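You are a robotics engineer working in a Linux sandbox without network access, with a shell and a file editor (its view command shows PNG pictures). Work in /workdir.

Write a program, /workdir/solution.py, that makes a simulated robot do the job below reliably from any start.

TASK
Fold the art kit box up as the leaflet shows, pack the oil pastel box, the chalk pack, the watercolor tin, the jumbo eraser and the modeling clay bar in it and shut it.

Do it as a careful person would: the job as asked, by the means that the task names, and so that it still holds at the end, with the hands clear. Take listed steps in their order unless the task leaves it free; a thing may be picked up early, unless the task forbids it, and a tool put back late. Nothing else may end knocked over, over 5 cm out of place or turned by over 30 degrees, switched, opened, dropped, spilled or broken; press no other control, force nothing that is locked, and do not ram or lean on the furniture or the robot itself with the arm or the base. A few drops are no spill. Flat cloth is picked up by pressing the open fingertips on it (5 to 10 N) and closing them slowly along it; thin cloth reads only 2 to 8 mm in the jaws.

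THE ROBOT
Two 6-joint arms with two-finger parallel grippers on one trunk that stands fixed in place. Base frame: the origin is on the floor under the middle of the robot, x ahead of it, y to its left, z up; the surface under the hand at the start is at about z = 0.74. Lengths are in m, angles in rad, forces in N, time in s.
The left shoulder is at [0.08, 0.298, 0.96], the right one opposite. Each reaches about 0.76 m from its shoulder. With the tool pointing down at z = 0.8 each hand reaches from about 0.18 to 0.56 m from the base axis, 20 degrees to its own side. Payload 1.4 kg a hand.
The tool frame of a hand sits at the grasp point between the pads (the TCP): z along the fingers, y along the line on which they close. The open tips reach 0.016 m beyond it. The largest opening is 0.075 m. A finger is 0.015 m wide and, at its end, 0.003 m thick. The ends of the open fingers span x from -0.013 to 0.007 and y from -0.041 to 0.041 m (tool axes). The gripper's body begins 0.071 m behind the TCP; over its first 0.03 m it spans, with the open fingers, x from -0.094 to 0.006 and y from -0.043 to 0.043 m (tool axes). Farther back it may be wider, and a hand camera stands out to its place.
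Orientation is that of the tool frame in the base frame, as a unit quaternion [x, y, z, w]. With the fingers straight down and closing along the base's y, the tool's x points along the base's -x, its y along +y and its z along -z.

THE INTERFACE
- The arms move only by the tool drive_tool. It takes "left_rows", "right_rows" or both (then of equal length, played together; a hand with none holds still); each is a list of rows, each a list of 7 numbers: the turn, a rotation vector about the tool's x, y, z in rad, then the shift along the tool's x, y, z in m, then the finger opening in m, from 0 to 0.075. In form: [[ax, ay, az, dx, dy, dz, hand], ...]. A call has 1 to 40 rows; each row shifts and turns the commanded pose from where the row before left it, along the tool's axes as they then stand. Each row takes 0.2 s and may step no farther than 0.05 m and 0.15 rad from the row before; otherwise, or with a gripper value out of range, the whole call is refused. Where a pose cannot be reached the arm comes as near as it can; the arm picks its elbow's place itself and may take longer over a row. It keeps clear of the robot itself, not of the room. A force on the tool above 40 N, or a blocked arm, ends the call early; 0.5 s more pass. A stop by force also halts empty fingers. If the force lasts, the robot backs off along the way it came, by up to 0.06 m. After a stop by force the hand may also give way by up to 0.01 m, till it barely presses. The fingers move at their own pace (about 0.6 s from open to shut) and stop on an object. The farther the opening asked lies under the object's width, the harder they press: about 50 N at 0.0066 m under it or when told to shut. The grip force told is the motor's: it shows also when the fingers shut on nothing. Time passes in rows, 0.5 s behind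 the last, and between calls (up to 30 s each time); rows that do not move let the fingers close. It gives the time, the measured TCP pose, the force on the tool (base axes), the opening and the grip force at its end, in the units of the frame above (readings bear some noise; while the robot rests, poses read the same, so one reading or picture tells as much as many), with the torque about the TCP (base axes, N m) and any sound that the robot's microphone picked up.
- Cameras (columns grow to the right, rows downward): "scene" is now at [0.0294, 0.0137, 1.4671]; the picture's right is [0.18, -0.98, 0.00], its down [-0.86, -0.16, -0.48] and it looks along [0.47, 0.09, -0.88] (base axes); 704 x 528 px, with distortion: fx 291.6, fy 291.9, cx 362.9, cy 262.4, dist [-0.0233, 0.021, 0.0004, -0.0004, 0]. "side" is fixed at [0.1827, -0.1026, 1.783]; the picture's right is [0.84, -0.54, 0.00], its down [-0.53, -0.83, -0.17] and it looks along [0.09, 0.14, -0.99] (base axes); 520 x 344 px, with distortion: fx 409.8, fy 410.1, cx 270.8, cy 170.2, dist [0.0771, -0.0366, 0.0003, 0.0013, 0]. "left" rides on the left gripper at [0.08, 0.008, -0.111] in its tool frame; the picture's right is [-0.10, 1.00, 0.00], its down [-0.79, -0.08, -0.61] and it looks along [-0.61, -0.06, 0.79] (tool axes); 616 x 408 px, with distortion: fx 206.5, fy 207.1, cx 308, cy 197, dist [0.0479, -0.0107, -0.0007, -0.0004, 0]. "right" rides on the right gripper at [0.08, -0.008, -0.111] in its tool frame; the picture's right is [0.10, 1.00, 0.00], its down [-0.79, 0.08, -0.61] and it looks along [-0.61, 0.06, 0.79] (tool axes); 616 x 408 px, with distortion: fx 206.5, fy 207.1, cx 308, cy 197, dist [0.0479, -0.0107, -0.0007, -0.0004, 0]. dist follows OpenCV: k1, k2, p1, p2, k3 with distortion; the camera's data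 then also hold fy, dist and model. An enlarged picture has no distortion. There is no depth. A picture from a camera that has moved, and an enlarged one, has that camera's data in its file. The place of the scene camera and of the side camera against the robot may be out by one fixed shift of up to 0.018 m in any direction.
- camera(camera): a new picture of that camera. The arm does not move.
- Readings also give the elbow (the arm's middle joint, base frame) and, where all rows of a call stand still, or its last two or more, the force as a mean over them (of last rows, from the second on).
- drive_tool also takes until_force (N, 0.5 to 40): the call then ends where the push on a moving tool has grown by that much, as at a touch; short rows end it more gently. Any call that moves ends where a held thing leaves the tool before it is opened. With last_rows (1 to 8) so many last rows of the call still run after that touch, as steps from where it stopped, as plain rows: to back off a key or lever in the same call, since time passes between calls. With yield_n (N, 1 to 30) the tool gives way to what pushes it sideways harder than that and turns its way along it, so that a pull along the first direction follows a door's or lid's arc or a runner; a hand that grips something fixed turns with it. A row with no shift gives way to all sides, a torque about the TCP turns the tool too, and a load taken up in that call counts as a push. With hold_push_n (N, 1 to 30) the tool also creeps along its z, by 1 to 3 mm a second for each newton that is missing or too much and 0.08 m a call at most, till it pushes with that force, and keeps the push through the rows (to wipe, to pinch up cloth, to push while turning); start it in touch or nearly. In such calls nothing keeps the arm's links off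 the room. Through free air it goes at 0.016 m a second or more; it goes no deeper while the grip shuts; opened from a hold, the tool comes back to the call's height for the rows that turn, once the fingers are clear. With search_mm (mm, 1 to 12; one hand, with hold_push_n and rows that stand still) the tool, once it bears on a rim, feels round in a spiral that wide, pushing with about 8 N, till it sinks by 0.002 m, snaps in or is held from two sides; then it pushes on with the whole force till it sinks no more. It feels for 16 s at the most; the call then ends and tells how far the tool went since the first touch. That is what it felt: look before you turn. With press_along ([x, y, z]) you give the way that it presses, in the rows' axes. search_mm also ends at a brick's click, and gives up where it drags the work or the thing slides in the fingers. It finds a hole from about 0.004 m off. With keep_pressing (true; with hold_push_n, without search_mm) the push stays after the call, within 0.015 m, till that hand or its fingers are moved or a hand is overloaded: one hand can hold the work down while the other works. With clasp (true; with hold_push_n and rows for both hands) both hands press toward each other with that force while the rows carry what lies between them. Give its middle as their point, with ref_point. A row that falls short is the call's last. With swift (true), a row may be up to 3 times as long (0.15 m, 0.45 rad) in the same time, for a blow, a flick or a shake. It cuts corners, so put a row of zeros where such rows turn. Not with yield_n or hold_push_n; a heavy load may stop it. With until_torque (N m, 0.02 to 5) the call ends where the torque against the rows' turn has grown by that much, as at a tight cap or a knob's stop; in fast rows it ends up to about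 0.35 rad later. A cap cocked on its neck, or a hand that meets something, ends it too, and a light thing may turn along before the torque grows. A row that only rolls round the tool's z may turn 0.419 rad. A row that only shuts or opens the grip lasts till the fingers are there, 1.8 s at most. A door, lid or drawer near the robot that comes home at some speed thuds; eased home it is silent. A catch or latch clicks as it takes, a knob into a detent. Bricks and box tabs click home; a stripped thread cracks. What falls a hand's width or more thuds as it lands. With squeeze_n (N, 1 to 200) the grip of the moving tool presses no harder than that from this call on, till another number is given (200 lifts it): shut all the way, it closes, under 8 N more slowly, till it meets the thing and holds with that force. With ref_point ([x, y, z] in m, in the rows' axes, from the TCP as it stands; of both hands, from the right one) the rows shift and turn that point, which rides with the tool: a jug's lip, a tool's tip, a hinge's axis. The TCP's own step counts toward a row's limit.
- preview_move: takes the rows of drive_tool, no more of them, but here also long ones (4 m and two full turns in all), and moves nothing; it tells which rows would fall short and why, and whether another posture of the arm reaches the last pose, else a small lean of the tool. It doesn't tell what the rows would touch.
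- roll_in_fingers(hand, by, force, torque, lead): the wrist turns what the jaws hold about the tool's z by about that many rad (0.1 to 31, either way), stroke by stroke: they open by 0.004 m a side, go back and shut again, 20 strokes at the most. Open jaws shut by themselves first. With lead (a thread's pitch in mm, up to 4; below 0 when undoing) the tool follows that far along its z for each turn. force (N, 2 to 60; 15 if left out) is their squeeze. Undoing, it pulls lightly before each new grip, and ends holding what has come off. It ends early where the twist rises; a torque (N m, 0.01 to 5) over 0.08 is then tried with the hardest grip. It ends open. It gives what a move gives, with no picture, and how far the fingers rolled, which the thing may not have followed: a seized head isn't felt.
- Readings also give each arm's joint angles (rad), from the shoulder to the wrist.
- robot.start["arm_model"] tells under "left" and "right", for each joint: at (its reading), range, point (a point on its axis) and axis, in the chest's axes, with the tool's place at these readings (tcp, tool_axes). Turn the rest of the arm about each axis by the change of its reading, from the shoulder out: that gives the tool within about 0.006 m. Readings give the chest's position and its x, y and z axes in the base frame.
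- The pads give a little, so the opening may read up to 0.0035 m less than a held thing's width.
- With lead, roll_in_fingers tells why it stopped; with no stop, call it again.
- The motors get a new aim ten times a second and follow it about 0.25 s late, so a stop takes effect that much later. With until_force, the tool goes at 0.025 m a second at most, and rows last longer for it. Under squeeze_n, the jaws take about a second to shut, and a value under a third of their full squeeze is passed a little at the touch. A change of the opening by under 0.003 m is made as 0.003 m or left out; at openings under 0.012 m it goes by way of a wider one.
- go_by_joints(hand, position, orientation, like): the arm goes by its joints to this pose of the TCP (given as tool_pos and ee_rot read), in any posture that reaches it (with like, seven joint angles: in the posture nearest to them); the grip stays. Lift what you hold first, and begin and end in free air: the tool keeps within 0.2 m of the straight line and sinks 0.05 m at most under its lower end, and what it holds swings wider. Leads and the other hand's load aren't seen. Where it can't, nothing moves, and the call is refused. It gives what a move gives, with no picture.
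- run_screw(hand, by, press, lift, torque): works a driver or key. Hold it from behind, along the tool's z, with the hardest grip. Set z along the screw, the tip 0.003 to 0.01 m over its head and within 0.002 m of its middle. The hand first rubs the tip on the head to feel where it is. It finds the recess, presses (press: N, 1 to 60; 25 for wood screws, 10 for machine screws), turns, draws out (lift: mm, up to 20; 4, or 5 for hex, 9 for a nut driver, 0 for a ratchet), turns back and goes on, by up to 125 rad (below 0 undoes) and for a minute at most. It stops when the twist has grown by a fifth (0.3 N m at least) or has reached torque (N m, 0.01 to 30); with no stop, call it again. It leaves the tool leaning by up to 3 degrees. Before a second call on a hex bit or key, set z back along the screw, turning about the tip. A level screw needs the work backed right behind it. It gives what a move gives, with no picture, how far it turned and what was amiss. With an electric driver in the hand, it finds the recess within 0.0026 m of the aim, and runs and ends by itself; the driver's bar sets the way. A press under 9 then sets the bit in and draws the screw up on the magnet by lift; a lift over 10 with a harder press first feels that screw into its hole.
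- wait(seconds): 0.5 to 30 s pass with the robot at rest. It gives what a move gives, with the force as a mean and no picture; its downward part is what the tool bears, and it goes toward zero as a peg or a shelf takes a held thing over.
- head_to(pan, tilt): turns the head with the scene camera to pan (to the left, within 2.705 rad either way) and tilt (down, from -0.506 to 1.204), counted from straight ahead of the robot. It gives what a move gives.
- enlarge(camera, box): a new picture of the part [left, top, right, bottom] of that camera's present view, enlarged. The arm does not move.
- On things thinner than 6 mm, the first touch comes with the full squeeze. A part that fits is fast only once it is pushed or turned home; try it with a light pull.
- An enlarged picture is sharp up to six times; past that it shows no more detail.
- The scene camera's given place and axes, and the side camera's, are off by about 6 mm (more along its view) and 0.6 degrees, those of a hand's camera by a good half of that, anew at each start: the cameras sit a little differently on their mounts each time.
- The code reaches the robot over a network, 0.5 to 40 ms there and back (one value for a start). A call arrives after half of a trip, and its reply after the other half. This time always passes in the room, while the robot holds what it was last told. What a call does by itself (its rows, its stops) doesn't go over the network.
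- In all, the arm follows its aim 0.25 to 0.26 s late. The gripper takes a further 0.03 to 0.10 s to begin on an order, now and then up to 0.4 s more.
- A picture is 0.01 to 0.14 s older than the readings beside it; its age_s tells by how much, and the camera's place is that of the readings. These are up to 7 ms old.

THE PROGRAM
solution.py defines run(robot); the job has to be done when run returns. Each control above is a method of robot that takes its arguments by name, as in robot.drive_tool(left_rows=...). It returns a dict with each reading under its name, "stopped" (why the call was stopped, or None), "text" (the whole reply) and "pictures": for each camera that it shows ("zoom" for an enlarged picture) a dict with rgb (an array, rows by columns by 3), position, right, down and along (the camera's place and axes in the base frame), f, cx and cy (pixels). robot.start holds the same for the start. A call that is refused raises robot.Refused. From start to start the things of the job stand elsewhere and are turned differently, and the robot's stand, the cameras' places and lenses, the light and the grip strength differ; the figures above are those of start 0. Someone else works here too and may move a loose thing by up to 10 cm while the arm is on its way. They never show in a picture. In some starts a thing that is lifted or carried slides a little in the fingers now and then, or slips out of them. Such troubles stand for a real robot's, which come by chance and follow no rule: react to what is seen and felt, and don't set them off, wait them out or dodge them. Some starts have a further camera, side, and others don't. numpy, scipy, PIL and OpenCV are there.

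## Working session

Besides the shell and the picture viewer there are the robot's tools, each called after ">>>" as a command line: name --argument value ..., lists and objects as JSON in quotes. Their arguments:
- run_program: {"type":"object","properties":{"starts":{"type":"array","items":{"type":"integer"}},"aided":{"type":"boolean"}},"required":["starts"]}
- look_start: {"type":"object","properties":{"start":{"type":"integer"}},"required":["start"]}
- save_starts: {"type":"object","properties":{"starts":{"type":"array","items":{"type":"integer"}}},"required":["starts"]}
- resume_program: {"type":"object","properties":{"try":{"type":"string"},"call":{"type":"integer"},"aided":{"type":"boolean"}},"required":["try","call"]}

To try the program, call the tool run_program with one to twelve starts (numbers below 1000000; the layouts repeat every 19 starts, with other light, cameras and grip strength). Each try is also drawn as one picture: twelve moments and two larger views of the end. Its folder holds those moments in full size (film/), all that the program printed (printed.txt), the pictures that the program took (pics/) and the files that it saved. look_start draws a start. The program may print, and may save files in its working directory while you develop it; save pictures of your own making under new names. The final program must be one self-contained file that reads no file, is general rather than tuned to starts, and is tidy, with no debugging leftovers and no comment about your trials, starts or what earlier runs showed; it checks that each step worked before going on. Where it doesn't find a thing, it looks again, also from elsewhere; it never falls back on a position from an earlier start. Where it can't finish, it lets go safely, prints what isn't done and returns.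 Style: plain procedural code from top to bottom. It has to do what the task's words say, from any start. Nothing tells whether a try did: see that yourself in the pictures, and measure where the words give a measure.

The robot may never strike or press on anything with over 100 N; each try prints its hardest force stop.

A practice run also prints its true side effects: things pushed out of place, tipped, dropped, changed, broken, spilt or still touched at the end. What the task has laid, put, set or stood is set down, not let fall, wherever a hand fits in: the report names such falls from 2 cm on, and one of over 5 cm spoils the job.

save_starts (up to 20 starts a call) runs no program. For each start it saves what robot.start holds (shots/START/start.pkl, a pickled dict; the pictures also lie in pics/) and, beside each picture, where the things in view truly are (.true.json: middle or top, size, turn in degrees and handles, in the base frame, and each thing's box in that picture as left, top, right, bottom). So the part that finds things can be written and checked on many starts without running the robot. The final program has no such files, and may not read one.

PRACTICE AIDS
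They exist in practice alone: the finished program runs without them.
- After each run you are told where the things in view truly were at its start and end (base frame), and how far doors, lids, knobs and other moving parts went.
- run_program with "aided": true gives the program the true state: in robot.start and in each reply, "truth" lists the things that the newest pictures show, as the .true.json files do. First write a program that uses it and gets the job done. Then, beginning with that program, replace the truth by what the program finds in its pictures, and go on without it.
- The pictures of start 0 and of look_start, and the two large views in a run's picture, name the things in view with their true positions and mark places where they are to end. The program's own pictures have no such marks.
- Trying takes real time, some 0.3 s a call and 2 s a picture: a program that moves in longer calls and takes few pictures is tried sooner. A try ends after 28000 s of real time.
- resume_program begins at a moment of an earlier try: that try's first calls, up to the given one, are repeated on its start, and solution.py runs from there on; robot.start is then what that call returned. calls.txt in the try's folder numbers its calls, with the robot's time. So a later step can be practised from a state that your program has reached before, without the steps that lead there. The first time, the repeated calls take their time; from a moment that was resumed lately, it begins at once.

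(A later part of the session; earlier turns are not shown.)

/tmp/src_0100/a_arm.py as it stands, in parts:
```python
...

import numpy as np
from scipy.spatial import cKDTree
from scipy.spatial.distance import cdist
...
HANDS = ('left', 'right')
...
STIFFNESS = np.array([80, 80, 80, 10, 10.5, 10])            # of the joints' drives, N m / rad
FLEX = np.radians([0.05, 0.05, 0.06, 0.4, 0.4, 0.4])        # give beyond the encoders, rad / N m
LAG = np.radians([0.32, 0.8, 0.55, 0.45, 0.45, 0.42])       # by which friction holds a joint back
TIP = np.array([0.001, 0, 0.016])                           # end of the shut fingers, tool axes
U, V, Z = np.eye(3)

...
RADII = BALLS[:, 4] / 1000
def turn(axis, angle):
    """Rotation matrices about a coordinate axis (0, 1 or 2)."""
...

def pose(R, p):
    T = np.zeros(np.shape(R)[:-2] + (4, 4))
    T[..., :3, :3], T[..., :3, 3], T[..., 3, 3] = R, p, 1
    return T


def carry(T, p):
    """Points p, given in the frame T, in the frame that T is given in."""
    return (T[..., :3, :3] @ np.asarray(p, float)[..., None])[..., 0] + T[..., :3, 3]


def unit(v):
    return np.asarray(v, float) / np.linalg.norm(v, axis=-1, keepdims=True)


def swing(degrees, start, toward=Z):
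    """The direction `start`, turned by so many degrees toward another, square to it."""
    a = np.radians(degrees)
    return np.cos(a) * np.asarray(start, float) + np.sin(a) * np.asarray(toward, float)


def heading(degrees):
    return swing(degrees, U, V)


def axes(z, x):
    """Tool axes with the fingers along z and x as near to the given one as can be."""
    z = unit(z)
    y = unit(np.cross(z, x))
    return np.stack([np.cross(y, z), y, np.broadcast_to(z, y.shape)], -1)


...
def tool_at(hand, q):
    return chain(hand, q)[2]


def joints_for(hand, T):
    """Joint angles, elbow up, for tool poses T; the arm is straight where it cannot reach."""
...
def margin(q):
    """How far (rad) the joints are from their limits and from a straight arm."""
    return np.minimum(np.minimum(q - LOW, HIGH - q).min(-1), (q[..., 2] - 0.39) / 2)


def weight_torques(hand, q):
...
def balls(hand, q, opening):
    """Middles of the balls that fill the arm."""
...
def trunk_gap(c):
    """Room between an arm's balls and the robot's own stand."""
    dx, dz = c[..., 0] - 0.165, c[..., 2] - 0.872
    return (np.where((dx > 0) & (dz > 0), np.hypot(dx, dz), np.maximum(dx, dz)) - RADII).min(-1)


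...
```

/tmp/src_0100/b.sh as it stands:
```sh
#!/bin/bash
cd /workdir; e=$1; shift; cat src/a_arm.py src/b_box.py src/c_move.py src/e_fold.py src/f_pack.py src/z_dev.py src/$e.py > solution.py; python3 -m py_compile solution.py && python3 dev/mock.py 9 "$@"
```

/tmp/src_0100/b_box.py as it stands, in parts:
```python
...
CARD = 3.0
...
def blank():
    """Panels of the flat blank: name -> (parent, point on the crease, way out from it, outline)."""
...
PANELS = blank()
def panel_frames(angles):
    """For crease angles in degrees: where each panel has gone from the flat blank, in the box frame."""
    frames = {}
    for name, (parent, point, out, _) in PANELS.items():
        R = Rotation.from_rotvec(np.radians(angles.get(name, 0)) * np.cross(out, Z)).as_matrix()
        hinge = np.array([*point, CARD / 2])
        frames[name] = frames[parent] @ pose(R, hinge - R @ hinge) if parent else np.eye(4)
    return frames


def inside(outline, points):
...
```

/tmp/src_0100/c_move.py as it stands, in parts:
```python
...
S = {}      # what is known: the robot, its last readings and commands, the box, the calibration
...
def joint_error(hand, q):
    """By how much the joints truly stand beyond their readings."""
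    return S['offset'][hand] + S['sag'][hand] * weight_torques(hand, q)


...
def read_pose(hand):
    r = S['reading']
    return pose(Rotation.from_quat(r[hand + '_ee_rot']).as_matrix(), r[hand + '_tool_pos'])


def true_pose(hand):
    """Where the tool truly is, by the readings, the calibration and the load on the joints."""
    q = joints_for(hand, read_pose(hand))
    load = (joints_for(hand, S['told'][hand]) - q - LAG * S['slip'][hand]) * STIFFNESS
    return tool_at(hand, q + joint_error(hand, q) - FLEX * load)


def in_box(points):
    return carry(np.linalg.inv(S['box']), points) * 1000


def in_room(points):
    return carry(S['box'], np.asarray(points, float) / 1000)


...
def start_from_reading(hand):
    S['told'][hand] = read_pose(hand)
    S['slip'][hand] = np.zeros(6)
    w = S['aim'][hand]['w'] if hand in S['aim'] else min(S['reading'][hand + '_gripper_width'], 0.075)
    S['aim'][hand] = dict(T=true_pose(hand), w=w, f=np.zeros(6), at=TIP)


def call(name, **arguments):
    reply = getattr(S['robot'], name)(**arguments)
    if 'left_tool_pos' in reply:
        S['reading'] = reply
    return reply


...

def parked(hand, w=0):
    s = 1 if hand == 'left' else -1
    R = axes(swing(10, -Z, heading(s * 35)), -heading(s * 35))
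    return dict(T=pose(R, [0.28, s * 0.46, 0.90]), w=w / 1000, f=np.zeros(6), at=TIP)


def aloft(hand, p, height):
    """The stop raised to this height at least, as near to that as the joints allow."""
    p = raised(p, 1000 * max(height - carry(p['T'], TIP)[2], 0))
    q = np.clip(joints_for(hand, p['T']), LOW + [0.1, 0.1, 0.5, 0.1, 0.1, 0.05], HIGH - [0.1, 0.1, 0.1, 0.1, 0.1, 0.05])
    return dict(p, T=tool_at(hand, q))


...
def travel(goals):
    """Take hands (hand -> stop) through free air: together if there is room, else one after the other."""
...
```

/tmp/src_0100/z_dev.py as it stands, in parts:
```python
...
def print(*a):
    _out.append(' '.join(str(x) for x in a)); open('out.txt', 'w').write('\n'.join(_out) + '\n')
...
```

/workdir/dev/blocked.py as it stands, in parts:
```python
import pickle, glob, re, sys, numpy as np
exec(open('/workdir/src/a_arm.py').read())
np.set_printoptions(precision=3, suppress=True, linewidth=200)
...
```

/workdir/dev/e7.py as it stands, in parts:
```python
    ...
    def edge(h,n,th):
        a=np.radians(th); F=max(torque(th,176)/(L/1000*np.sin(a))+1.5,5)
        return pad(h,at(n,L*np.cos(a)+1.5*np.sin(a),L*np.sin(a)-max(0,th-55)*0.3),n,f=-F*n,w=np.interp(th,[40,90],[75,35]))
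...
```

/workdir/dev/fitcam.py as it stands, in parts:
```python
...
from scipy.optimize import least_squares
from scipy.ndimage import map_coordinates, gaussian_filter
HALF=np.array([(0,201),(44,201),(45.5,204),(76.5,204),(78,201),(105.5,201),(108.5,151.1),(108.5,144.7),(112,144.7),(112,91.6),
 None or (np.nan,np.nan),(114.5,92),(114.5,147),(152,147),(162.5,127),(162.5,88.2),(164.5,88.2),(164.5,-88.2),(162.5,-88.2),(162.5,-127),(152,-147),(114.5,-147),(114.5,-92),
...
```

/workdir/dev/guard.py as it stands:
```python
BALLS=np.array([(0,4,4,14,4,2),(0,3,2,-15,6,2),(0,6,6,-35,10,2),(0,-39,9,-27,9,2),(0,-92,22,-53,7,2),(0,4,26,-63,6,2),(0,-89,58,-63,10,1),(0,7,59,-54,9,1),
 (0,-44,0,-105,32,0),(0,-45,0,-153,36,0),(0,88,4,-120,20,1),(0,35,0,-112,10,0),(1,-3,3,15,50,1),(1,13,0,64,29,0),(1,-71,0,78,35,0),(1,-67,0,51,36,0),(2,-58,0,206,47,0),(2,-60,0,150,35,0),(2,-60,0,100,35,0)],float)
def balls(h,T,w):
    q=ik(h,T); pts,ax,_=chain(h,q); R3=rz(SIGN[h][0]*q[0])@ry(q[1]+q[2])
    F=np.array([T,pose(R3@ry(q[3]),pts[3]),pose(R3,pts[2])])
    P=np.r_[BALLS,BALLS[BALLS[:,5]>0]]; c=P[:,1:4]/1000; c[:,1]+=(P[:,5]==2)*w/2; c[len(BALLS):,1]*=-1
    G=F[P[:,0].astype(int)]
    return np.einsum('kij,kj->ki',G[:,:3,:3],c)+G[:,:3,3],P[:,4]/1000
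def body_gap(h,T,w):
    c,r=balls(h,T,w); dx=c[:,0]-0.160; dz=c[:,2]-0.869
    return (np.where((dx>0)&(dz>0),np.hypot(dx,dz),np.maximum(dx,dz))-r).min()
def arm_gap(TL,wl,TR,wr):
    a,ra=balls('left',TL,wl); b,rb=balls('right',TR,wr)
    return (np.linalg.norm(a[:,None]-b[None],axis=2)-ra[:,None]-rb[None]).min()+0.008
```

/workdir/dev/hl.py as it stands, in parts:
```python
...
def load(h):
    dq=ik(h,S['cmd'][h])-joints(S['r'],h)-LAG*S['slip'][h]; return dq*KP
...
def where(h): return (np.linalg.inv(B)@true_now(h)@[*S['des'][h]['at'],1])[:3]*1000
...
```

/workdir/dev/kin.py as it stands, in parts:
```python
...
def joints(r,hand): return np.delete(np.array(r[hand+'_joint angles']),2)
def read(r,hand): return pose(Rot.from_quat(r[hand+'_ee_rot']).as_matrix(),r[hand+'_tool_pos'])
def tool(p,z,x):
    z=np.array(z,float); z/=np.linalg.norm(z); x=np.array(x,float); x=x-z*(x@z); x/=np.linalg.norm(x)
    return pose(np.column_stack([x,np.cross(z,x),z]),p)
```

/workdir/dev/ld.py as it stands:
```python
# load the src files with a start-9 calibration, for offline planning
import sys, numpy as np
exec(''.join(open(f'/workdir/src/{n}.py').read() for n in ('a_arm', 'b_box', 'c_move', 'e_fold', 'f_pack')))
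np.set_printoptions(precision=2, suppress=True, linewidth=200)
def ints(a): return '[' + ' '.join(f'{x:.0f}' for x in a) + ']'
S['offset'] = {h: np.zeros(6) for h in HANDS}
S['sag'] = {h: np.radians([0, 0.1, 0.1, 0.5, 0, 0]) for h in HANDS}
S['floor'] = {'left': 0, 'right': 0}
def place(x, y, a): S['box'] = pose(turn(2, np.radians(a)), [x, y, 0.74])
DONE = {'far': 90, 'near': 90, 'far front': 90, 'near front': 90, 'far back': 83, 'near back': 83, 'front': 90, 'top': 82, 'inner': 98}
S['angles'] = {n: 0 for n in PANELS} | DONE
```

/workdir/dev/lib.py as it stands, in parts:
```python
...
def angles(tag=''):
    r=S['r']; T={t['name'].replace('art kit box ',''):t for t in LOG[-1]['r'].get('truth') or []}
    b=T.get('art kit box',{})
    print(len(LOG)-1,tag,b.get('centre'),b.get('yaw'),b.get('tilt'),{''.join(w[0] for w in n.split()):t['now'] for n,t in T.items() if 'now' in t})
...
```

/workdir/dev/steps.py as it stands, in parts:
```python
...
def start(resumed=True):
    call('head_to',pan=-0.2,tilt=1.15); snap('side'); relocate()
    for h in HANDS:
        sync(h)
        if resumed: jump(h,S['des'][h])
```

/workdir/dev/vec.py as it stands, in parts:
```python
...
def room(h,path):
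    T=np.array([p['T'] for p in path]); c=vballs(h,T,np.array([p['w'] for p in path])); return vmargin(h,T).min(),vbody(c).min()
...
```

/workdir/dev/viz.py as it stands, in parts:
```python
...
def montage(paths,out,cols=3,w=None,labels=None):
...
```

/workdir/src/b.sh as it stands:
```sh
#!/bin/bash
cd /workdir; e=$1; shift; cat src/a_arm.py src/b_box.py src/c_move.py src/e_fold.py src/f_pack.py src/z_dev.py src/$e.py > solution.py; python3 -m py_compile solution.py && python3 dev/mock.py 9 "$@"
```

```bash
cd /workdir; cat /tmp/scan2.txt | tail -n +11; ls runs/*/pics/*_left.png | tail -3; ls runs/*/pics/*_right.png | tail -5; python3 - <<'E'
import sys,glob; sys.path.insert(0,'dev'); from viz import *
L=sorted(glob.glob('runs/0[2-7]*/pics/*_left.png')); R=sorted(glob.glob('runs/0[2-7]*/pics/*_right.png'))
L=[f for f in L if '000_' not in f]; R=[f for f in R if '000_' not in f]
print(len(L),len(R))
montage(L[-2:]+R[-2:],'/tmp/m.png',cols=2,w=616)
E
```

```text
0.35 -0.12  -30    0.9r  0.6r  2.0l  1.1l  2.8l  0.9r  0.6l     -  0.6l  0.6l  0.9l  1.0l     -     -  3.8r  0.9r  1.7r  0.8r  1.9r  0.5r  16s
0.47 -0.12  -30    2.0r  1.5r  1.1l  0.8l     -  1.2r  0.7l  1.3r  2.2l  2.5l  2.0l     -  1.3r  3.3r  1.9r  1.8r  1.8r  2.4r  2.5r  0.3r  12s
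0.32 -0.12  -30    0.9r  0.8r     -  2.5l  2.3r  0.9r  0.6l     -  0.6l  0.6l  0.4l  1.0l     -     -     -  0.9r  2.0r  0.8r  1.7r  1.1r  15s
0.41 -0.12  -10    1.4r  1.2r  1.3l  0.9l  1.9l  1.0r  0.7l  1.0r  0.6l  0.7l  0.9l  1.9l  1.0r  1.7r  2.3r     -  2.0r     -  1.6r  0.6r  16s
0.38 -0.12  -10    1.1r  0.8r  1.7l  1.7l  1.7l  1.0r  0.7l  2.9r  0.5l  0.7l  0.5l  1.5l  0.9r  2.4r  2.2r     -  1.5r     -  1.3r  0.5r  18s
0.44 -0.12  -10       -  1.6r  1.4l  1.1l  2.8l  1.1r  0.7l  1.1r  0.6l  1.1l  1.2l  2.8l  1.1r  2.0r  2.4r     -  2.5r     -  1.8r  0.6r  15s
0.35 -0.12  -10    1.0r  0.7r     -     -  1.1l  0.9r  1.0l     -  0.5l  0.6l  0.4l  1.2l  1.1r  2.3r  2.7r  2.3r  2.6r     -     -  0.5r  15s
runs/061_start9/pics/354_left.png
runs/061_start9/pics/358_left.png
runs/061_start9/pics/362_left.png
runs/056_start9/pics/140_right.png
runs/070_start9/pics/340_right.png
runs/070_start9/pics/342_right.png
runs/071_start9/pics/342_right.png
runs/071_start9/pics/344_right.png
15 54
```

View /tmp/m.png

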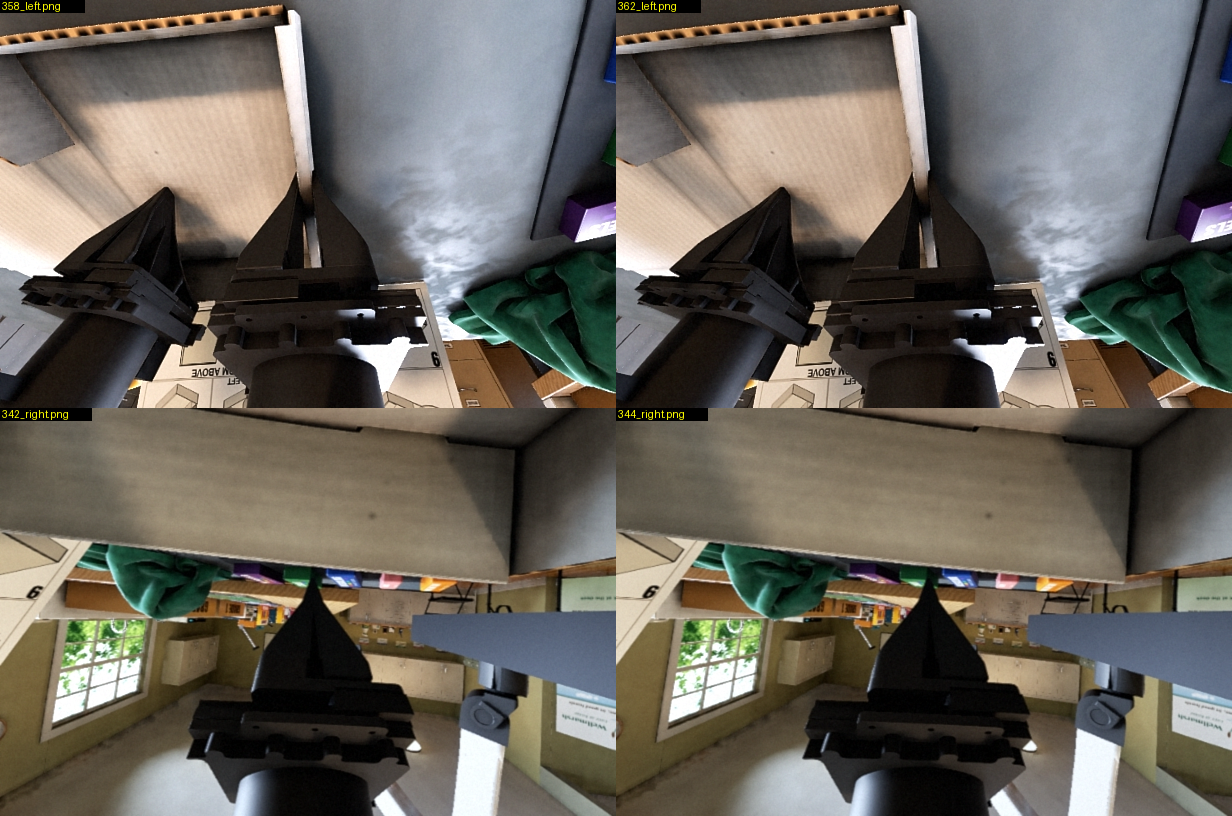

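```bash
cd /workdir; python3 - <<'E'
s=open('src/a_arm.py').read()
s=s.replace("import numpy as np\n","import cv2\nimport numpy as np\n")
s=s.replace('''def pose(R, p):
    T = np.zeros(np.shape(R)[:-2] + (4, 4))''','''def pose(R, p):
    T = np.zeros(np.broadcast_shapes(np.shape(R)[:-2], np.shape(p)[:-1]) + (4, 4))''')
open('src/a_arm.py','w').write(s)
s=open('src/b_box.py').read()
s=s.replace('''        R = Rotation.from_rotvec(np.radians(angles.get(name, 0)) * np.cross(out, Z)).as_matrix()
''','''        R = turn(int(out[0] != 0), np.radians(angles[name]) * (out[1] - out[0]))
''')
s+='''

def blank_map():
    """Which panel covers each square millimetre of the flat blank, or -1."""
    grid = np.mgrid[-400:400, -400:400].transpose(1, 2, 0) + 0.5
    return np.max([np.where(inside(panel[3], grid), k, -1) for k, panel in enumerate(PANELS.values())], 0)


BLANK_MAP = blank_map()


def panel_at(points):
    cell = np.clip(points[..., :2] + 400, 0, 799).astype(int)
    return BLANK_MAP[cell[..., 0], cell[..., 1]]


def rim_points(step=5):
    """Points on the panels' outlines: place, outward direction, panel, and the panel beyond (-1 at a cut edge)."""
    rows = []
    for k, (_, _, _, outline) in enumerate(PANELS.values()):
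        a = np.array(outline, float)
        for p, q in zip(a, np.roll(a, -1, 0)):
            count, out = int(np.linalg.norm(q - p) / step), unit([q[1] - p[1], p[0] - q[0]])
            out = -out if inside(a, (p + q) / 2 + out) else out
            rows += [(*(p + (i + 0.5) / count * (q - p)), CARD / 2, *out, 0, k) for i in range(count)]
    rows = np.array(rows)
    return rows[:, :3], rows[:, 3:6], rows[:, 6].astype(int), panel_at(rows[:, :3] + 1.2 * rows[:, 3:6])


RIM, RIM_OUT, RIM_PANEL, RIM_BEYOND = rim_points()
'''
open('src/b_box.py','w').write(s)
E
cat > /tmp/s2.py <<'E'
exec(open('/workdir/dev/ld.py').read())
import pickle
print(len(RIM),(RIM_BEYOND<0).sum(),(RIM_BEYOND==RIM_PANEL).sum())
st=pickle.load(open('/workdir/shots/9/start.pkl','rb')); S['reading']=st
for hand,s,y in (('left',1,0.28),('right',-1,-0.46)):
    p=st['pictures'][hand]; M=np.linalg.inv(read_pose(hand))@pose(np.column_stack([p['right'],p['down'],p['along']]),p['position'])
    for x in (0.31,0.35):
      for out,side in ((0.25,0.55),(0.3,0.75),(0.15,0.75),(0.4,0.9)):
        R=axes([out,-s*side,-0.8],-U); T=pose(R,[x,y,1.03]); q=joints_for(hand,T); C=T@M
        P=np.array([[0.24,0.08,0.74],[0.57,0.08,0.74],[0.24,-0.48,0.74],[0.57,-0.48,0.74],[0.40,-0.13,0.76],[0.3,-0.3,0.98]]); c=carry(np.linalg.inv(C),P); n=c[:,:2]/c[:,2:]
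        print(hand,x,out,side,q,round(margin(q),2),C[:3,3],n.round(1).tolist())
E
python3 /tmp/s2.py
```

```text
1286 441 0
left 0.31 0.25 0.55 [-0.3  -0.06  1.78  1.32  0.93 -0.19] 0.21 [0.21 0.34 1.1 ] [[-0.1, -1.1], [0.0, -0.2], [-0.9, -1.0], [-0.6, -0.4], [-0.4, -0.6], [-1.2, -0.7]]
left 0.31 0.3 0.75 [-0.37 -0.02  1.81  1.35  0.78 -0.27] 0.19 [0.2  0.34 1.09] [[0.1, -1.1], [0.1, -0.2], [-0.7, -1.1], [-0.4, -0.5], [-0.2, -0.6], [-1.0, -0.8]]
left 0.31 0.15 0.75 [-0.34  0.1   1.69  1.49  0.82 -0.34] 0.05 [0.22 0.35 1.1 ] [[0.1, -0.9], [0.1, -0.1], [-0.6, -0.9], [-0.4, -0.4], [-0.2, -0.5], [-0.9, -0.6]]
left 0.31 0.4 0.9 [-0.43 -0.03  1.87  1.32  0.68 -0.28] 0.22 [0.2  0.34 1.08] [[0.3, -1.3], [0.2, -0.3], [-0.6, -1.2], [-0.4, -0.6], [-0.2, -0.7], [-0.9, -0.9]]
left 0.35 0.25 0.55 [-0.26  0.08  1.64  1.29  0.93 -0.14] 0.24 [0.25 0.34 1.1 ] [[-0.1, -1.3], [0.0, -0.3], [-1.0, -1.2], [-0.6, -0.5], [-0.4, -0.7], [-1.3, -0.8]]
left 0.35 0.3 0.75 [-0.33  0.11  1.68  1.3   0.78 -0.2 ] 0.23 [0.24 0.34 1.09] [[0.1, -1.4], [0.1, -0.3], [-0.8, -1.2], [-0.5, -0.6], [-0.3, -0.7], [-1.1, -0.9]]
left 0.35 0.15 0.75 [-0.3   0.23  1.53  1.47  0.81 -0.29] 0.06 [0.26 0.35 1.1 ] [[0.1, -1.1], [0.1, -0.2], [-0.6, -1.0], [-0.4, -0.4], [-0.2, -0.6], [-0.9, -0.7]]
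left 0.35 0.4 0.9 [-0.37  0.09  1.74  1.25  0.68 -0.2 ] 0.28 [0.24 0.34 1.08] [[0.3, -1.5], [0.2, -0.3], [-0.7, -1.4], [-0.4, -0.6], [-0.2, -0.8], [-1.0, -1.0]]
right 0.31 0.25 0.55 [-0.8   0.43  1.2   1.77  0.97 -0.8 ] -0.24 [ 0.2  -0.52  1.1 ] [[0.7, -1.0], [0.4, -0.4], [-0.8, -1.1], [-0.4, -0.1], [0.3, -0.6], [0.5, -0.5]]
right 0.31 0.3 0.75 [-0.84  0.53  1.14  1.89  0.88 -0.89] -0.36 [ 0.2  -0.53  1.09] [[0.5, -1.1], [0.3, -0.4], [-1.1, -1.2], [-0.5, -0.0], [0.1, -0.6], [0.4, -0.5]]
right 0.31 0.15 0.75 [-0.8   0.62  1.    2.01  0.96 -0.9 ] -0.47 [ 0.22 -0.53  1.1 ] [[0.4, -0.9], [0.2, -0.3], [-0.9, -1.0], [-0.5, 0.0], [0.1, -0.5], [0.4, -0.5]]
right 0.31 0.4 0.9 [-0.88  0.56  1.16  1.93  0.8  -0.94] -0.39 [ 0.2  -0.53  1.08] [[0.4, -1.2], [0.2, -0.5], [-1.3, -1.3], [-0.6, -0.1], [0.1, -0.7], [0.3, -0.6]]
right 0.35 0.25 0.55 [-0.72  0.56  1.01  1.79  0.96 -0.71] -0.25 [ 0.24 -0.52  1.1 ] [[0.8, -1.2], [0.4, -0.4], [-0.9, -1.5], [-0.4, -0.1], [0.3, -0.7], [0.6, -0.7]]
right 0.35 0.3 0.75 [-0.77  0.65  0.94  1.91  0.85 -0.8 ] -0.38 [ 0.24 -0.53  1.09] [[0.5, -1.3], [0.3, -0.5], [-1.3, -1.6], [-0.5, -0.1], [0.1, -0.7], [0.5, -0.8]]
right 0.35 0.15 0.75 [-0.73  0.79  0.71  2.09  0.93 -0.82] -0.55 [ 0.26 -0.53  1.1 ] [[0.4, -1.0], [0.3, -0.3], [-1.1, -1.3], [-0.5, -0.0], [0.1, -0.6], [0.4, -0.7]]
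right 0.35 0.4 0.9 [-0.8   0.67  0.96  1.94  0.77 -0.84] -0.4 [ 0.24 -0.53  1.08] [[0.4, -1.4], [0.2, -0.6], [-1.6, -1.7], [-0.6, -0.1], [0.1, -0.8], [0.4, -0.8]]
```

```bash
cd /workdir; cat > /tmp/s2.py <<'E'
exec(open('/workdir/dev/ld.py').read())
import pickle, itertools
st=pickle.load(open('/workdir/shots/9/start.pkl','rb')); S['reading']=st
G=np.mgrid[0.24:0.57:0.04,-0.46:0.09:0.04].reshape(2,-1).T; P=np.c_[G,np.full(len(G),0.76)]
for hand,s,ys in (('left',1,(0.27,0.32)),('right',-1,(-0.44,-0.5))):
    p=st['pictures'][hand]; M=np.linalg.inv(read_pose(hand))@pose(np.column_stack([p['right'],p['down'],p['along']]),p['position']); res=[]
    for x,y,z,out,side,a in itertools.product((0.3,0.34,0.38),ys,(1.0,1.04),(0,0.15,0.3,0.45),(0.3,0.5,0.7),(0,25,50,70,90,110)):
        R=axes([out,-s*side,-0.8],heading(180-s*a)); T=pose(R,[x,y,z]); q=joints_for(hand,T); C=T@M
        if margin(q)<0.1: continue
        c=carry(np.linalg.inv(C),P); n=c[:,:2]/c[:,2:]; ok=(abs(n[:,0])<1.45)&(abs(n[:,1])<0.92)&(abs(n[:,0])>np.minimum(0.2+n[:,1],0.65))
        b=balls(hand,q,0)
        res.append((round(ok.mean()-0.03*abs(q[5]),2),x,y,z,out,side,a,q.round(2).tolist(),C[:3,3].round(2).tolist(),round((b[:,0]+RADII).max(),2)))
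    res.sort(reverse=True)
    for r in res[:6]: print(hand,*r)
E
python3 /tmp/s2.py; tail -n +18 /tmp/scan2.txt
```

```text
left 1.0 0.3 0.27 1.04 0.15 0.3 0 [-0.12, -0.08, 1.69, 1.39, 1.2, -0.06] [0.2, 0.31, 1.13] 0.42
left 1.0 0.3 0.27 1.0 0.15 0.3 0 [-0.12, -0.1, 1.87, 1.23, 1.2, -0.06] [0.2, 0.31, 1.09] 0.42
left 0.99 0.38 0.27 1.0 0.15 0.3 25 [-0.04, 0.18, 1.56, 1.24, 1.21, -0.4] [0.29, 0.34, 1.08] 0.5
left 0.99 0.34 0.27 1.0 0.3 0.3 25 [-0.04, -0.13, 1.89, 1.04, 1.22, -0.38] [0.24, 0.34, 1.06] 0.43
left 0.99 0.34 0.27 1.0 0 0.3 0 [-0.09, 0.21, 1.55, 1.41, 1.21, -0.09] [0.26, 0.32, 1.1] 0.49
left 0.99 0.3 0.32 1.0 0.15 0.5 0 [-0.41, 0.05, 1.78, 1.39, 1.0, -0.38] [0.2, 0.38, 1.08] 0.42
right 0.93 0.34 -0.5 1.0 0.45 0.3 50 [-0.78, 0.12, 1.64, 1.24, 0.99, -1.67] [0.26, -0.6, 1.05] 0.39
right 0.92 0.38 -0.5 1.0 0.45 0.3 50 [-0.7, 0.22, 1.53, 1.21, 1.0, -1.57] [0.3, -0.6, 1.05] 0.43
right 0.92 0.38 -0.5 1.0 0.3 0.3 50 [-0.66, 0.35, 1.32, 1.4, 1.09, -1.53] [0.31, -0.6, 1.06] 0.45
right 0.92 0.34 -0.5 1.04 0.45 0.3 50 [-0.78, 0.14, 1.46, 1.41, 0.99, -1.67] [0.26, -0.6, 1.09] 0.39
right 0.92 0.34 -0.5 1.0 0.3 0.3 25 [-0.74, 0.33, 1.37, 1.43, 1.08, -1.13] [0.24, -0.57, 1.06] 0.42
right 0.91 0.38 -0.5 1.04 0.45 0.3 50 [-0.7, 0.24, 1.34, 1.37, 1.0, -1.57] [0.3, -0.6, 1.09] 0.43
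0.47 -0.12  -10       -     -  1.3l  1.2l  4.5l  1.6r  0.7l  1.2r  0.9l  1.5l  1.6l     -  1.3r  2.4r  2.7r     -  3.1r     -     -  0.7r  12s
0.32 -0.12  -10    1.1r  0.9r     -     -  0.7l  0.9r  2.9l     -  0.4l  0.6l  0.4l  0.9l  1.2r  3.2r  3.8r  2.0r     -  1.2r     -  0.4r  16s
0.41 -0.12    0    2.1r  1.5r  1.4l  1.2l  1.1l  1.3r  0.7l  1.0r  0.6l  0.7l  0.6l  2.0l  0.9r  2.6r  3.1r     -     -     -  1.7r  0.5r  16s
0.38 -0.12    0    1.4r  0.8r  2.6l  2.2r  0.9l  1.0r  1.0l  1.3r  0.5l  0.7l  0.4l  1.5l  0.8r  2.4r  3.0r     -  3.0r     -  1.3r  0.4r  14s
0.44 -0.12    0       -  1.8r  1.6l  1.2l  1.9l  1.5r  0.7l  1.1r  0.6l  0.8l  1.1l     -  1.1r  2.7r  3.5r     -     -     -  1.8r  0.6r  15s
```

```bash
cd /workdir; cat > src/d_see.py <<'E'

# ---------------------------------------------------------------- seeing
# A view is an enlarged picture with the true pose of its camera ('eye'). The box is found in views by
# laying its edges over them. What is fitted is a row of numbers; several rows are tried at once.

CREASES = list(PANELS)[1:]


def nudge(x):
    """Poses for rows of six numbers: a turn in degrees and a shift in mm."""
    R = Rotation.from_rotvec(np.radians(x[..., :3]).reshape(-1, 3)).as_matrix()
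    return pose(R.reshape(x.shape[:-1] + (3, 3)), x[..., 3:] / 1000)


def slid(T, x):
    """The pose T, slid over the table by rows of three numbers: u and v in mm and a turn in degrees."""
    return T @ pose(turn(2, np.radians(x[..., 2])), x[..., :3] * [0.001, 0.001, 0])


def grid(*ranges):
    return np.stack(np.meshgrid(*ranges, indexing='ij'), -1).reshape(-1, len(ranges))


def span(reach, step):
    return np.arange(-reach, reach + step / 2, step)


def camera_pose(picture):
    R = Rotation.from_matrix(np.column_stack([picture[k] for k in ('right', 'down', 'along')]))
    return pose(R.as_matrix(), picture['position'])


def pixels(view, points, eye):
    """Where points of the room lie in a view, as column and row."""
    rays = carry(np.linalg.inv(eye), points)
    return rays[..., :2] / np.maximum(rays[..., 2:], 0.01) * view['f'] + [view['cx'], view['cy']]


def take_view(camera, points):
    """A picture of the part of a camera's field that holds these points of the room."""
    whole = S['robot'].start['pictures'][camera]
    eye = true_pose(camera) @ S['mount'][camera] if camera in HANDS else S['mount'][camera]
    size, spots = np.array(whole['rgb'].shape[1::-1]), pixels(whole, points, eye)
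    low = np.clip(spots.min(0) - 8, 0, size * 0.8)
    high = np.clip(spots.max(0) + 8, low + size * 0.2, size)
    view = dict(call('enlarge', camera=camera, box=[int(n) for n in (*low, *high)])['pictures']['zoom'], camera=camera, eye=eye)
    view['light'] = np.log(view['rgb'].mean(2, dtype=np.float32) + 20)
    view['scale'] = view['f'] / np.linalg.norm(np.mean(points, 0) - eye[:3, 3]) / 1000      # pixels for a mm
    if camera in HANDS:
        view['joints'] = joints_under_load(camera)
    return view


def in_picture(view, spots):
    """Which of these pixels are in the view and not hidden by the camera's own gripper."""
    x, y = np.moveaxis((spots - [view['cx'], view['cy']]) / view['f'], -1, 0)
    free = (np.abs(x) > np.minimum(0.2 + y, 0.65)) | (view['camera'] not in HANDS)
    return free & ((spots > 3) & (spots < np.array(view['light'].shape[::-1]) - 3)).all(-1)


def sample(image, spots):
    x, y = np.moveaxis(np.clip(spots - 0.5, 0, np.array(image.shape[::-1]) - 1), -1, 0)
    return map_coordinates(image, [y, x], order=1)


def frames_for(angles):
    """The panels' frames, stacked, for rows of crease angles."""
    frames = panel_frames(dict(zip(CREASES, np.moveaxis(angles, -1, 0))))
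    return np.stack(np.broadcast_arrays(*frames.values()), -3)


def eye_over_panels(box, frames, eye):
    """The camera's place against each panel, as if that lay flat in the blank."""
    return carry(np.linalg.inv(frames), 1000 * carry(np.linalg.inv(box), eye[..., :3, 3])[..., None, :])


def rim_in_sight(box, frames, eye, chosen):
    """Which of the chosen rim points are on a cut edge or a contour, with no panel in front of them."""
    eyes = eye_over_panels(box, frames, eye) - CARD / 2 * Z
    inner = eyes[..., 2] > 0
    own, beyond = RIM_PANEL[chosen], RIM_BEYOND[chosen]
    seen = (beyond < 0) | (inner[..., own] != inner[..., beyond])
    points = carry(frames[..., own, :, :], RIM[chosen])
    for k in range(len(PANELS)):
        flat = (points - frames[..., k, None, :3, 3]) @ frames[..., k, :3, :3] - CARD / 2 * Z
        e = eyes[..., k, None, :]
        share = flat[..., 2] / (flat[..., 2] - e[..., 2] + 1e-9)
        seen &= (own == k) | (share < 0.003) | (share > 1) | (panel_at(flat + share[..., None] * (e - flat)) != k)
    return seen


def rim_pixels(view, box, frames, eye, chosen):
    """Where the chosen rim points lie in a view, on the faces toward the camera, and the way out across the edge."""
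    own = RIM_PANEL[chosen]
    inner = eye_over_panels(box, frames, eye)[..., own, 2:] > CARD / 2
    face = RIM[chosen] + np.where(inner, 0.5, -0.5) * CARD * Z
    eye = (np.linalg.inv(box) @ eye)[..., None, :, :]
    spots, ahead = (pixels(view, carry(frames[..., own, :, :], p) / 1000, eye)
                    for p in (face, face + np.cross(Z, RIM_OUT[chosen])))
    return spots, unit((ahead - spots)[..., ::-1] * [-1, 1] + 1e-9) * np.where(inner, 1, -1)


def contrast(view, spots, ways, blur):
    """How well (1 at most) the picture gets darker across these edge points, within about `blur` mm."""
    sigma = max(blur * view['scale'], 0.8)
    if blur not in view:
        view[blur] = cv2.GaussianBlur(view['light'], (0, 0), sigma * 0.7)
    step = sample(view[blur], spots - sigma * ways) - sample(view[blur], spots + sigma * ways)
    return np.clip(step / 0.25, -0.4, 1)


def support(view, box, angles, eye, blur, chosen):
    """How well a view bears out each of these boxes, sets of angles or camera poses."""
    frames = frames_for(angles)
    seen = rim_in_sight(box.reshape(-1, 4, 4).mean(0), frames, eye.reshape(-1, 4, 4).mean(0), chosen)
    ever = seen.reshape(-1, len(chosen)).any(0)
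    spots, ways = rim_pixels(view, box, frames, eye, chosen[ever])
    return ((contrast(view, spots, ways, blur) - 0.3) * (seen[..., ever] & in_picture(view, spots))).sum(-1)


def best_of(rows, score):
    return rows[np.concatenate([score(part) for part in np.array_split(rows, len(rows) // 1000 + 1)]).argmax()]


def edge_misses(view, spots, ways, reach):
    """How far (pixels) beyond these points the picture's edge lies, and whether there is one within `reach` mm."""
    reach = max(reach * view['scale'], 2)
    steps = np.linspace(-reach, reach, 33)
    drop = sum(side * sample(view['light'], spots[:, None] + (steps[:, None] - side * 0.8) * ways[:, None]
                             + aside * ways[:, None, ::-1] * [1, -1]) for side in (1, -1) for aside in (-1.5, 0, 1.5)) / 3
    best = (np.minimum(drop, 0.3 + drop / 3) * np.exp(-(steps / reach) ** 2)).argmax(1)
    weight = np.maximum(drop, 0) ** 2 * (np.abs(steps - steps[best, None]) < 1.2)
    return weight @ steps / (weight.sum(1) + 1e-9), drop[np.arange(len(best)), best] > 0.05


def settle(views, model, x, mean, spread, reaches):
    """Change x till the edges of model(x) = (box, angles, eyes) lie on those in the views."""
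    for reach in reaches:
        box, angles, eyes = model(x + np.r_[[0 * x], np.diag(spread) / 100])
        frames, slopes, misses = frames_for(angles), [], []
        for view, eye in zip(views, eyes):
            seen = np.flatnonzero(rim_in_sight(box[0], frames.reshape(-1, len(PANELS), 4, 4)[0], eye[0], np.arange(len(RIM))))
            spots, ways = rim_pixels(view, box, frames, eye, seen)
            miss, found = edge_misses(view, spots[0], ways[0], reach)
            found &= in_picture(view, spots[0])
            slopes.append(100 * ((spots[1:] - spots[0]) * ways[0]).sum(-1).T[found] / view['scale'])
            misses.append(miss[found] / view['scale'])
        slopes, misses, change = np.concatenate(slopes), np.concatenate(misses), 0 * x
        for tolerance in np.array([1, 0.5, 0.25, 0.2]) * reach:
            weighted = slopes.T / (1 + ((misses - slopes @ change) / tolerance) ** 2) / 4
            change = np.linalg.solve(weighted @ slopes + np.eye(len(x)), weighted @ misses + (mean - x) / spread)
        x = x + change * spread
    return x


def box_points(*states):
    """Points of the room that the box spans, as it stands and with these other angles."""
    return in_room(np.concatenate([carry(frames_for(angle_row(**state))[RIM_PANEL], RIM) for state in ({}, *states)]))


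def angle_row(**other):
    return np.array([(S['angles'] | other)[name] for name in CREASES], float)


def table_view():
    return take_view('scene', grid([0.17, 0.75], [-0.62, 0.42], [S['box'][2, 3]]))


def search_box(views, reach, degrees):
    """Look for the box, folded as it is, within so many mm and degrees of where it was."""
    for blur, every, rows in ((9, 4, grid(span(reach, 12), span(reach, 12), span(degrees, 4))),
                              (3, 2, grid(span(12, 3), span(12, 3), span(4, 1)))):
        S['box'] = slid(S['box'], best_of(rows, lambda x: sum(
            support(v, slid(S['box'], x), angle_row(), v['eye'], blur, np.arange(0, len(RIM), every)) for v in views)))


# ---------------------------------------------------------------- calibrating

def survey_stops(hand, count):
    """Unlike postures from which a hand's camera sees the flat blank."""
    tilts = [-Z] + [swing(t, -Z, heading(a)) for t in (18, 36) for a in range(0, 360, 45)]
    R = np.array([axes(z, heading(a)) for z in tilts for a in range(0, 360, 30)])
    tips = grid([-100, 0, 90], [-220, -110, 0, 110], [90, 150]) / 1000
    T = (S['box'] @ pose(R, tips[:, None] - R @ TIP)).reshape(-1, 4, 4)
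    q = joints_for(hand, T)
    c = balls(hand, q, 0)
    rays = carry(np.linalg.inv(T @ S['mount'][hand])[:, None], box_points()[RIM_BEYOND < 0][::8])
    x, y = np.moveaxis(rays[..., :2] / np.maximum(rays[..., 2:], 0.01), -1, 0)
    sight = ((np.abs(x) < 1.4) & (y > -0.9) & (np.abs(x) > 0.2 + y) & (y < 0.4)).mean(1)
    good = ((margin(q) > 0.12) & (trunk_gap(c) > 0.04) & (sight > 0.45) & (in_box(c)[..., 0] + 1000 * RADII < 180).all(1)
            & (in_box(c)[..., 2] - 1000 * RADII > 70).all(1))
    T, q = T[good], q[good] * [3, 3, 2, 2, 2, 1]
    apart, chosen = cdist(q, q), [sight[good].argmax()]
    while len(chosen) < count:
        chosen.append(apart[chosen].min(0).argmax())
    return [dict(parked(hand), T=T[k]) for k in sorted(chosen, key=lambda k: q[k, 5])]


def fit_calibration(views):
    """Find the joints' errors, the cameras' mounts and the blank's place from these views of the flat blank."""
    def model(x):
        arms = dict(zip(HANDS, np.moveaxis(x[:, 9:45].reshape(-1, 2, 3, 6), 0, 2)))
        mounts = {h: S['mount'][h] @ nudge(arms[h][2]) for h in HANDS} | {'scene': S['mount']['scene'] @ nudge(x[:, 3:9])}
        eyes = []
        for k, view in enumerate(views):
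            eye, h = mounts[view['camera']], view['camera']
            if h in HANDS:
                q = view['joints']
                eye = tool_at(h, q + np.radians(arms[h][0] + arms[h][1] * weight_torques(h, q))) @ eye
            eyes.append(eye @ nudge(x[:, 45 + 6 * k:51 + 6 * k]))
        return slid(S['box'], x), angle_row(), eyes

    mean = np.r_[np.zeros(9), np.tile(np.r_[np.zeros(6), np.degrees(SAG), np.zeros(6)], 2), np.zeros(6 * len(views))]
    arm = [2] * 6 + [0.01, 0.05, 0.05, 0.15, 0.15, 0.1] + [0.35] * 3 + [3] * 3
    spread = np.r_[30, 30, 3, [0.6] * 3, [12] * 3, arm, arm, ([0.06] * 3 + [0.3] * 3) * len(views)]
    x, tries = mean.copy(), grid(span(10, 1.25), span(10, 1.25), span(5, 2.5), [0], [0], span(20, 20))
    for k, eye in enumerate(model(mean[None])[2]):
        if views[k]['camera'] in HANDS:
            x[45 + 6 * k:51 + 6 * k] = best_of(tries, lambda rows: support(
                views[k], S['box'], angle_row(), eye @ nudge(rows), 5, np.arange(0, len(RIM), 3)))
    x = settle(views, model, x, mean, spread, (12, 12, 8, 6, 4, 3, 2.5, 2.5))
    box, _, eyes = model(x[None])
    S['box'], S['mount']['scene'] = box[0], S['mount']['scene'] @ nudge(x[3:9])
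    for h, (offset, sag, mount) in zip(HANDS, x[9:45].reshape(2, 3, 6)):
        S['offset'][h], S['sag'][h], S['mount'][h] = np.radians(offset), np.radians(sag), S['mount'][h] @ nudge(mount)
    return x, eyes


def calibrate():
    travel({h: parked(h) for h in HANDS})
    call('head_to', pan=-0.15, tilt=1.12)
    S['mount']['scene'] = camera_pose(call('camera', camera='scene')['pictures']['scene'])
    search_box([table_view()], 240, 60)
    views = [take_view(camera, box_points()) for camera in ('scene', *HANDS)]
    for hand in HANDS:
        for p in survey_stops(hand, 10):
            travel({hand: p})
            views.append(take_view(hand, box_points()))
        travel({hand: parked(hand)})
    result = fit_calibration(views)
    for h in HANDS:
        S['aim'][h]['T'] = true_pose(h)
    return views, result


def begin(robot):
    S.update(robot=robot, reading=robot.start, told={}, aim={}, slip={}, box=pose(np.eye(3), [0.42, -0.12, TABLE]),
             angles=dict.fromkeys(PANELS, 0), offset=dict.fromkeys(HANDS, np.zeros(6)), sag=dict.fromkeys(HANDS, SAG),
             floor=dict.fromkeys(HANDS, 0))
    S['mount'] = {h: np.linalg.inv(read_pose(h)) @ camera_pose(robot.start['pictures'][h]) for h in HANDS}
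    for h in HANDS:
        start_from_reading(h)
E
python3 - <<'E'
import re
s=open('/workdir/src/a_arm.py').read()
s=s.replace("from scipy.spatial import cKDTree","from scipy.ndimage import map_coordinates\nfrom scipy.spatial import cKDTree")
s=s.replace("LAG = np","SAG = np.radians([0, 0.1, 0.1, 0.5, 0, 0])                  # the same under the arm's own weight\nLAG = np")
s=s.replace("U, V, Z = np.eye(3)","TABLE = 0.74\nU, V, Z = np.eye(3)")
open('/workdir/src/a_arm.py','w').write(s)
s=open('/workdir/src/c_move.py').read()
s=s.replace('''def true_pose(hand):
    """Where the tool truly is, by the readings, the calibration and the load on the joints."""
    q = joints_for(hand, read_pose(hand))
    load = (joints_for(hand, S['told'][hand]) - q - LAG * S['slip'][hand]) * STIFFNESS
    return tool_at(hand, q + joint_error(hand, q) - FLEX * load)
''','''def joints_under_load(hand):
    """The joints' readings, less what they give under the push of the tool."""
    q = joints_for(hand, read_pose(hand))
    return q - FLEX * STIFFNESS * (joints_for(hand, S['told'][hand]) - q - LAG * S['slip'][hand])


def true_pose(hand):
    q = joints_under_load(hand)
    return tool_at(hand, q + joint_error(hand, q))
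''')
a=s.index('def parked'); b=s.index('def aloft')
s=s[:a]+'''def parked(hand):
    """Out of the scene camera's way, with the hand's camera on the box."""
    s = 1 if hand == 'left' else -1
    R = axes([0.35, -0.28 * s, -0.8], heading(180 - 15 * s))
    return dict(T=pose(R, [0.33, 0.38 * s - 0.1, TABLE + 0.28]), w=0, f=np.zeros(6), at=TIP)


'''+s[b:]
open('/workdir/src/c_move.py','w').write(s)
E
sed -i 's#src/c_move.py src/e_fold.py#src/c_move.py src/d_see.py src/e_fold.py#' src/b.sh; sed -i "s/'c_move', 'e_fold'/'c_move', 'd_see', 'e_fold'/" dev/ld.py
cat > /tmp/s3.py <<'E'
exec(open('/workdir/dev/ld.py').read())
import pickle,time
LAY=eval([l for l in open('/workdir/dev/scan.py') if l.startswith('LAY')][0][4:])
class R: start=pickle.load(open('/workdir/shots/9/start.pkl','rb'))
begin(R)
for h in HANDS: q=joints_for(h,parked(h)['T']); print(h,q,margin(q))
for i in (0,4,9,15,18):
  place(*LAY[i])
  for h in HANDS:
    t=time.time(); P=survey_stops(h,10); q=np.array([joints_for(h,p['T']) for p in P]); print(i,h,q.min(0),q.max(0),round(time.time()-t,1), np.abs(np.diff(q,axis=0)).max(1).sum().round(1))
E
python3 /tmp/s3.py
```

```text
left [-0.1  -0.19  1.87  1.08  1.22 -0.24] 0.4512800353597093
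right [-0.74  0.22  1.43  1.41  1.07 -0.93] 0.13086594203352941Traceback (most recent call last):
  File "/tmp/s3.py", line 10, in <module>
    t=time.time(); P=survey_stops(h,10); q=np.array([joints_for(h,p['T']) for p in P]); print(i,h,q.min(0),q.max(0),round(time.time()-t,1), np.abs(np.diff(q,axis=0)).max(1).sum().round(1))
                     ~~~~~~~~~~~~^^^^^^
  File "<string>", line 732, in survey_stops
  File "<string>", line 703, in box_points
  File "<string>", line 613, in frames_for
  File "<string>", line 209, in panel_frames
KeyError: 'floor'
```

```bash
cd /workdir; sed -i 's/np.radians(angles\[name\]) \* (out/np.radians(angles.get(name, 0)) * (out/' src/b_box.py; python3 /tmp/s3.py; cat dev/guard.py | head -40 | cut -c1-200 | grep -n -A8 "def body_gap"; head -30 dev/guardfit3.py | cut -c1-220
```

```text
left [-0.1  -0.19  1.87  1.08  1.22 -0.24] 0.4512800353597093
right [-0.74  0.22  1.43  1.41  1.07 -0.93] 0.13086594203352941
0 left [ 0.35 -0.01  0.69  0.03  0.95 -1.86] [1.15 1.09 2.39 1.4  2.18 1.93] 0.1 8.8
0 right [-0.2  -0.54  0.96  0.28  1.   -1.84] [1.22 1.   2.72 1.34 2.18 1.74] 0.1 9.6
4 left [ 0.82  0.24  0.75  0.2   0.95 -1.91] [1.41 1.11 2.06 1.37 1.88 1.65] 0.1 7.7
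4 right [-1.15 -1.28  1.25  0.05  0.98 -1.9 ] [1.1  0.94 2.84 1.4  2.1  1.92] 0.1 12.6
9 left [ 0.48 -0.01  0.64  0.15  0.95 -1.92] [1.28 1.15 2.37 1.41 2.13 1.89] 0.1 9.5
9 right [-0.49 -0.71  0.68  0.22  0.99 -1.75] [1.03 1.23 2.71 1.4  2.19 1.78] 0.1 11.3
15 left [ 0.65  0.63  0.63  0.11  1.   -1.93] [1.22 1.22 1.77 1.04 2.07 1.84] 0.1 7.1
15 right [-0.75 -0.39  0.69  0.27  0.98 -1.92] [0.65 1.22 2.64 1.4  2.2  1.94] 0.1 9.7
18 left [ 0.42  0.35  0.79 -0.05  0.94 -1.9 ] [1.27 1.04 2.17 1.35 2.2  1.89] 0.1 9.5
18 right [-0.15 -0.52  0.72  0.11  1.02 -1.92] [0.93 1.   2.6  1.41 2.19 1.71] 0.1 9.3
9:def body_gap(h,T,w):
10-    c,r=balls(h,T,w); dx=c[:,0]-0.160; dz=c[:,2]-0.869
11-    return (np.where((dx>0)&(dz>0),np.hypot(dx,dz),np.maximum(dx,dz))-r).min()
12-def arm_gap(TL,wl,TR,wr):
13-    a,ra=balls('left',TL,wl); b,rb=balls('right',TR,wr)
14-    return (np.linalg.norm(a[:,None]-b[None],axis=2)-ra[:,None]-rb[None]).min()+0.008
__name__='x'
exec(open('/workdir/dev/guardfit2.py').read())
from scipy.optimize import minimize
sys.path.insert(0,'dev'); import kin
# add the older data
rows=[(dict(left=Q['left'][i],right=Q['right'][i]),dict(left=W['left'][i],right=W['right'][i]),hit[i]) for i in range(len(hit))]
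for TL,Ts,w,t in pickle.load(open('runs/015_start9/prev.pkl','rb')):
    m=re.search(r"\(row (\d+): the arm would meet the other arm; short by ([\d.]+) m",t)
    if m and int(m[1])>1 and t.startswith('right'):
        i=int(m[1])-1; T=Ts[i].copy(); d=Ts[1][:3,3]-Ts[0][:3,3]; T[:3,3]-=d/0.007*float(m[2]); rows.append((dict(left=joints_for('left',TL),right=joints_for('right',T)),dict(left=w[0],right=w[1]),True))
Q={h:np.array([x[0][h] for x in rows]) for h in HANDS}; W={h:np.array([x[1][h] for x in rows]) for h in HANDS}; hit=np.array([x[2] for x in rows]); print(hit.sum(),len(hit))
n0=(MIRROR>0).sum(); P0=np.r_[BALLS[:n0],[(1,-85,12,80,22,1),(1,-50,15,95,22,1),(1,30,10,74,20,1),(1,-40,20,20,30,1),(0,-40,55,-62,10,1),(0,-44,0,-80,28,0),(2,-20,25,0,40,1),(2,-60,20,215,35,1),(0,62,0,-117,12,0)]]
def links(h,q):
    points,_,T=chain(h,q); R1,pitch=turn(2,SIGN[h][0]*q[...,0]),np.cumsum(q[...,1:4],-1)
    return np.stack([T]+[pose(R1@turn(1,pitch[...,k-1]),points[...,k,:]) for k in (3,2,1)],-3)
idx=np.r_[np.arange(len(P0)),np.flatnonzero(P0[:,5]>0)]; mir=np.r_[np.ones(len(P0)),-np.ones(len(idx)-len(P0))]
F={h:links(h,Q[h])[:,P0[idx,0].astype(int)] for h in HANDS}; N=len(hit)
def gaps(P):
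    c={}
    for h in HANDS:
        a=np.broadcast_to(P[idx,:3],(N,len(idx),3)).copy(); a[...,1]=(a[...,1]+(P0[idx,5]==2)*W[h][:,None]*500)*mir
        c[h]=np.einsum('nkij,nkj->nki',F[h][...,:3,:3],a)+F[h][...,:3,3]*1000
    d=np.sqrt(np.maximum((c['left']**2).sum(2)[:,:,None]+(c['right']**2).sum(2)[:,None]-2*c['left']@c['right'].transpose(0,2,1),1e-6)); r=P[idx,3]
    return d-r[:,None]-r+8,d,c
def f(p,k):
    P=p.reshape(-1,4).copy(); P[P0[:,5]==0,1]=0; G,d,c=gaps(P); m=G.min((1,2)); E=np.exp(-(G-m[:,None,None])/k); s=E.sum((1,2)); g=m; Wt=E/s[:,None,None]
    wgt=np.where(g>0,2.5*hit,1.0); L=(wgt*2*25*(np.sqrt(1+g*g/25)-1)).sum(); dg=wgt*2*g/np.sqrt(1+g*g/25); Wt=Wt*dg[:,None,None]
    A=Wt/d; gl=A.sum(2)[...,None]*c['left']-A@c['right']; gr=A.sum(1)[...,None]*c['right']-A.transpose(0,2,1)@c['left']
    gp=np.einsum('nkij,nki->kj',F['left'][...,:3,:3],gl)+np.einsum('nkij,nki->kj',F['right'][...,:3,:3],gr); gp[:,1]*=mir
    out=np.zeros_like(P); np.add.at(out,idx,np.c_[gp,-Wt.sum((0,2))-Wt.sum((0,1))]); out[P0[:,5]==0,1]=0
```

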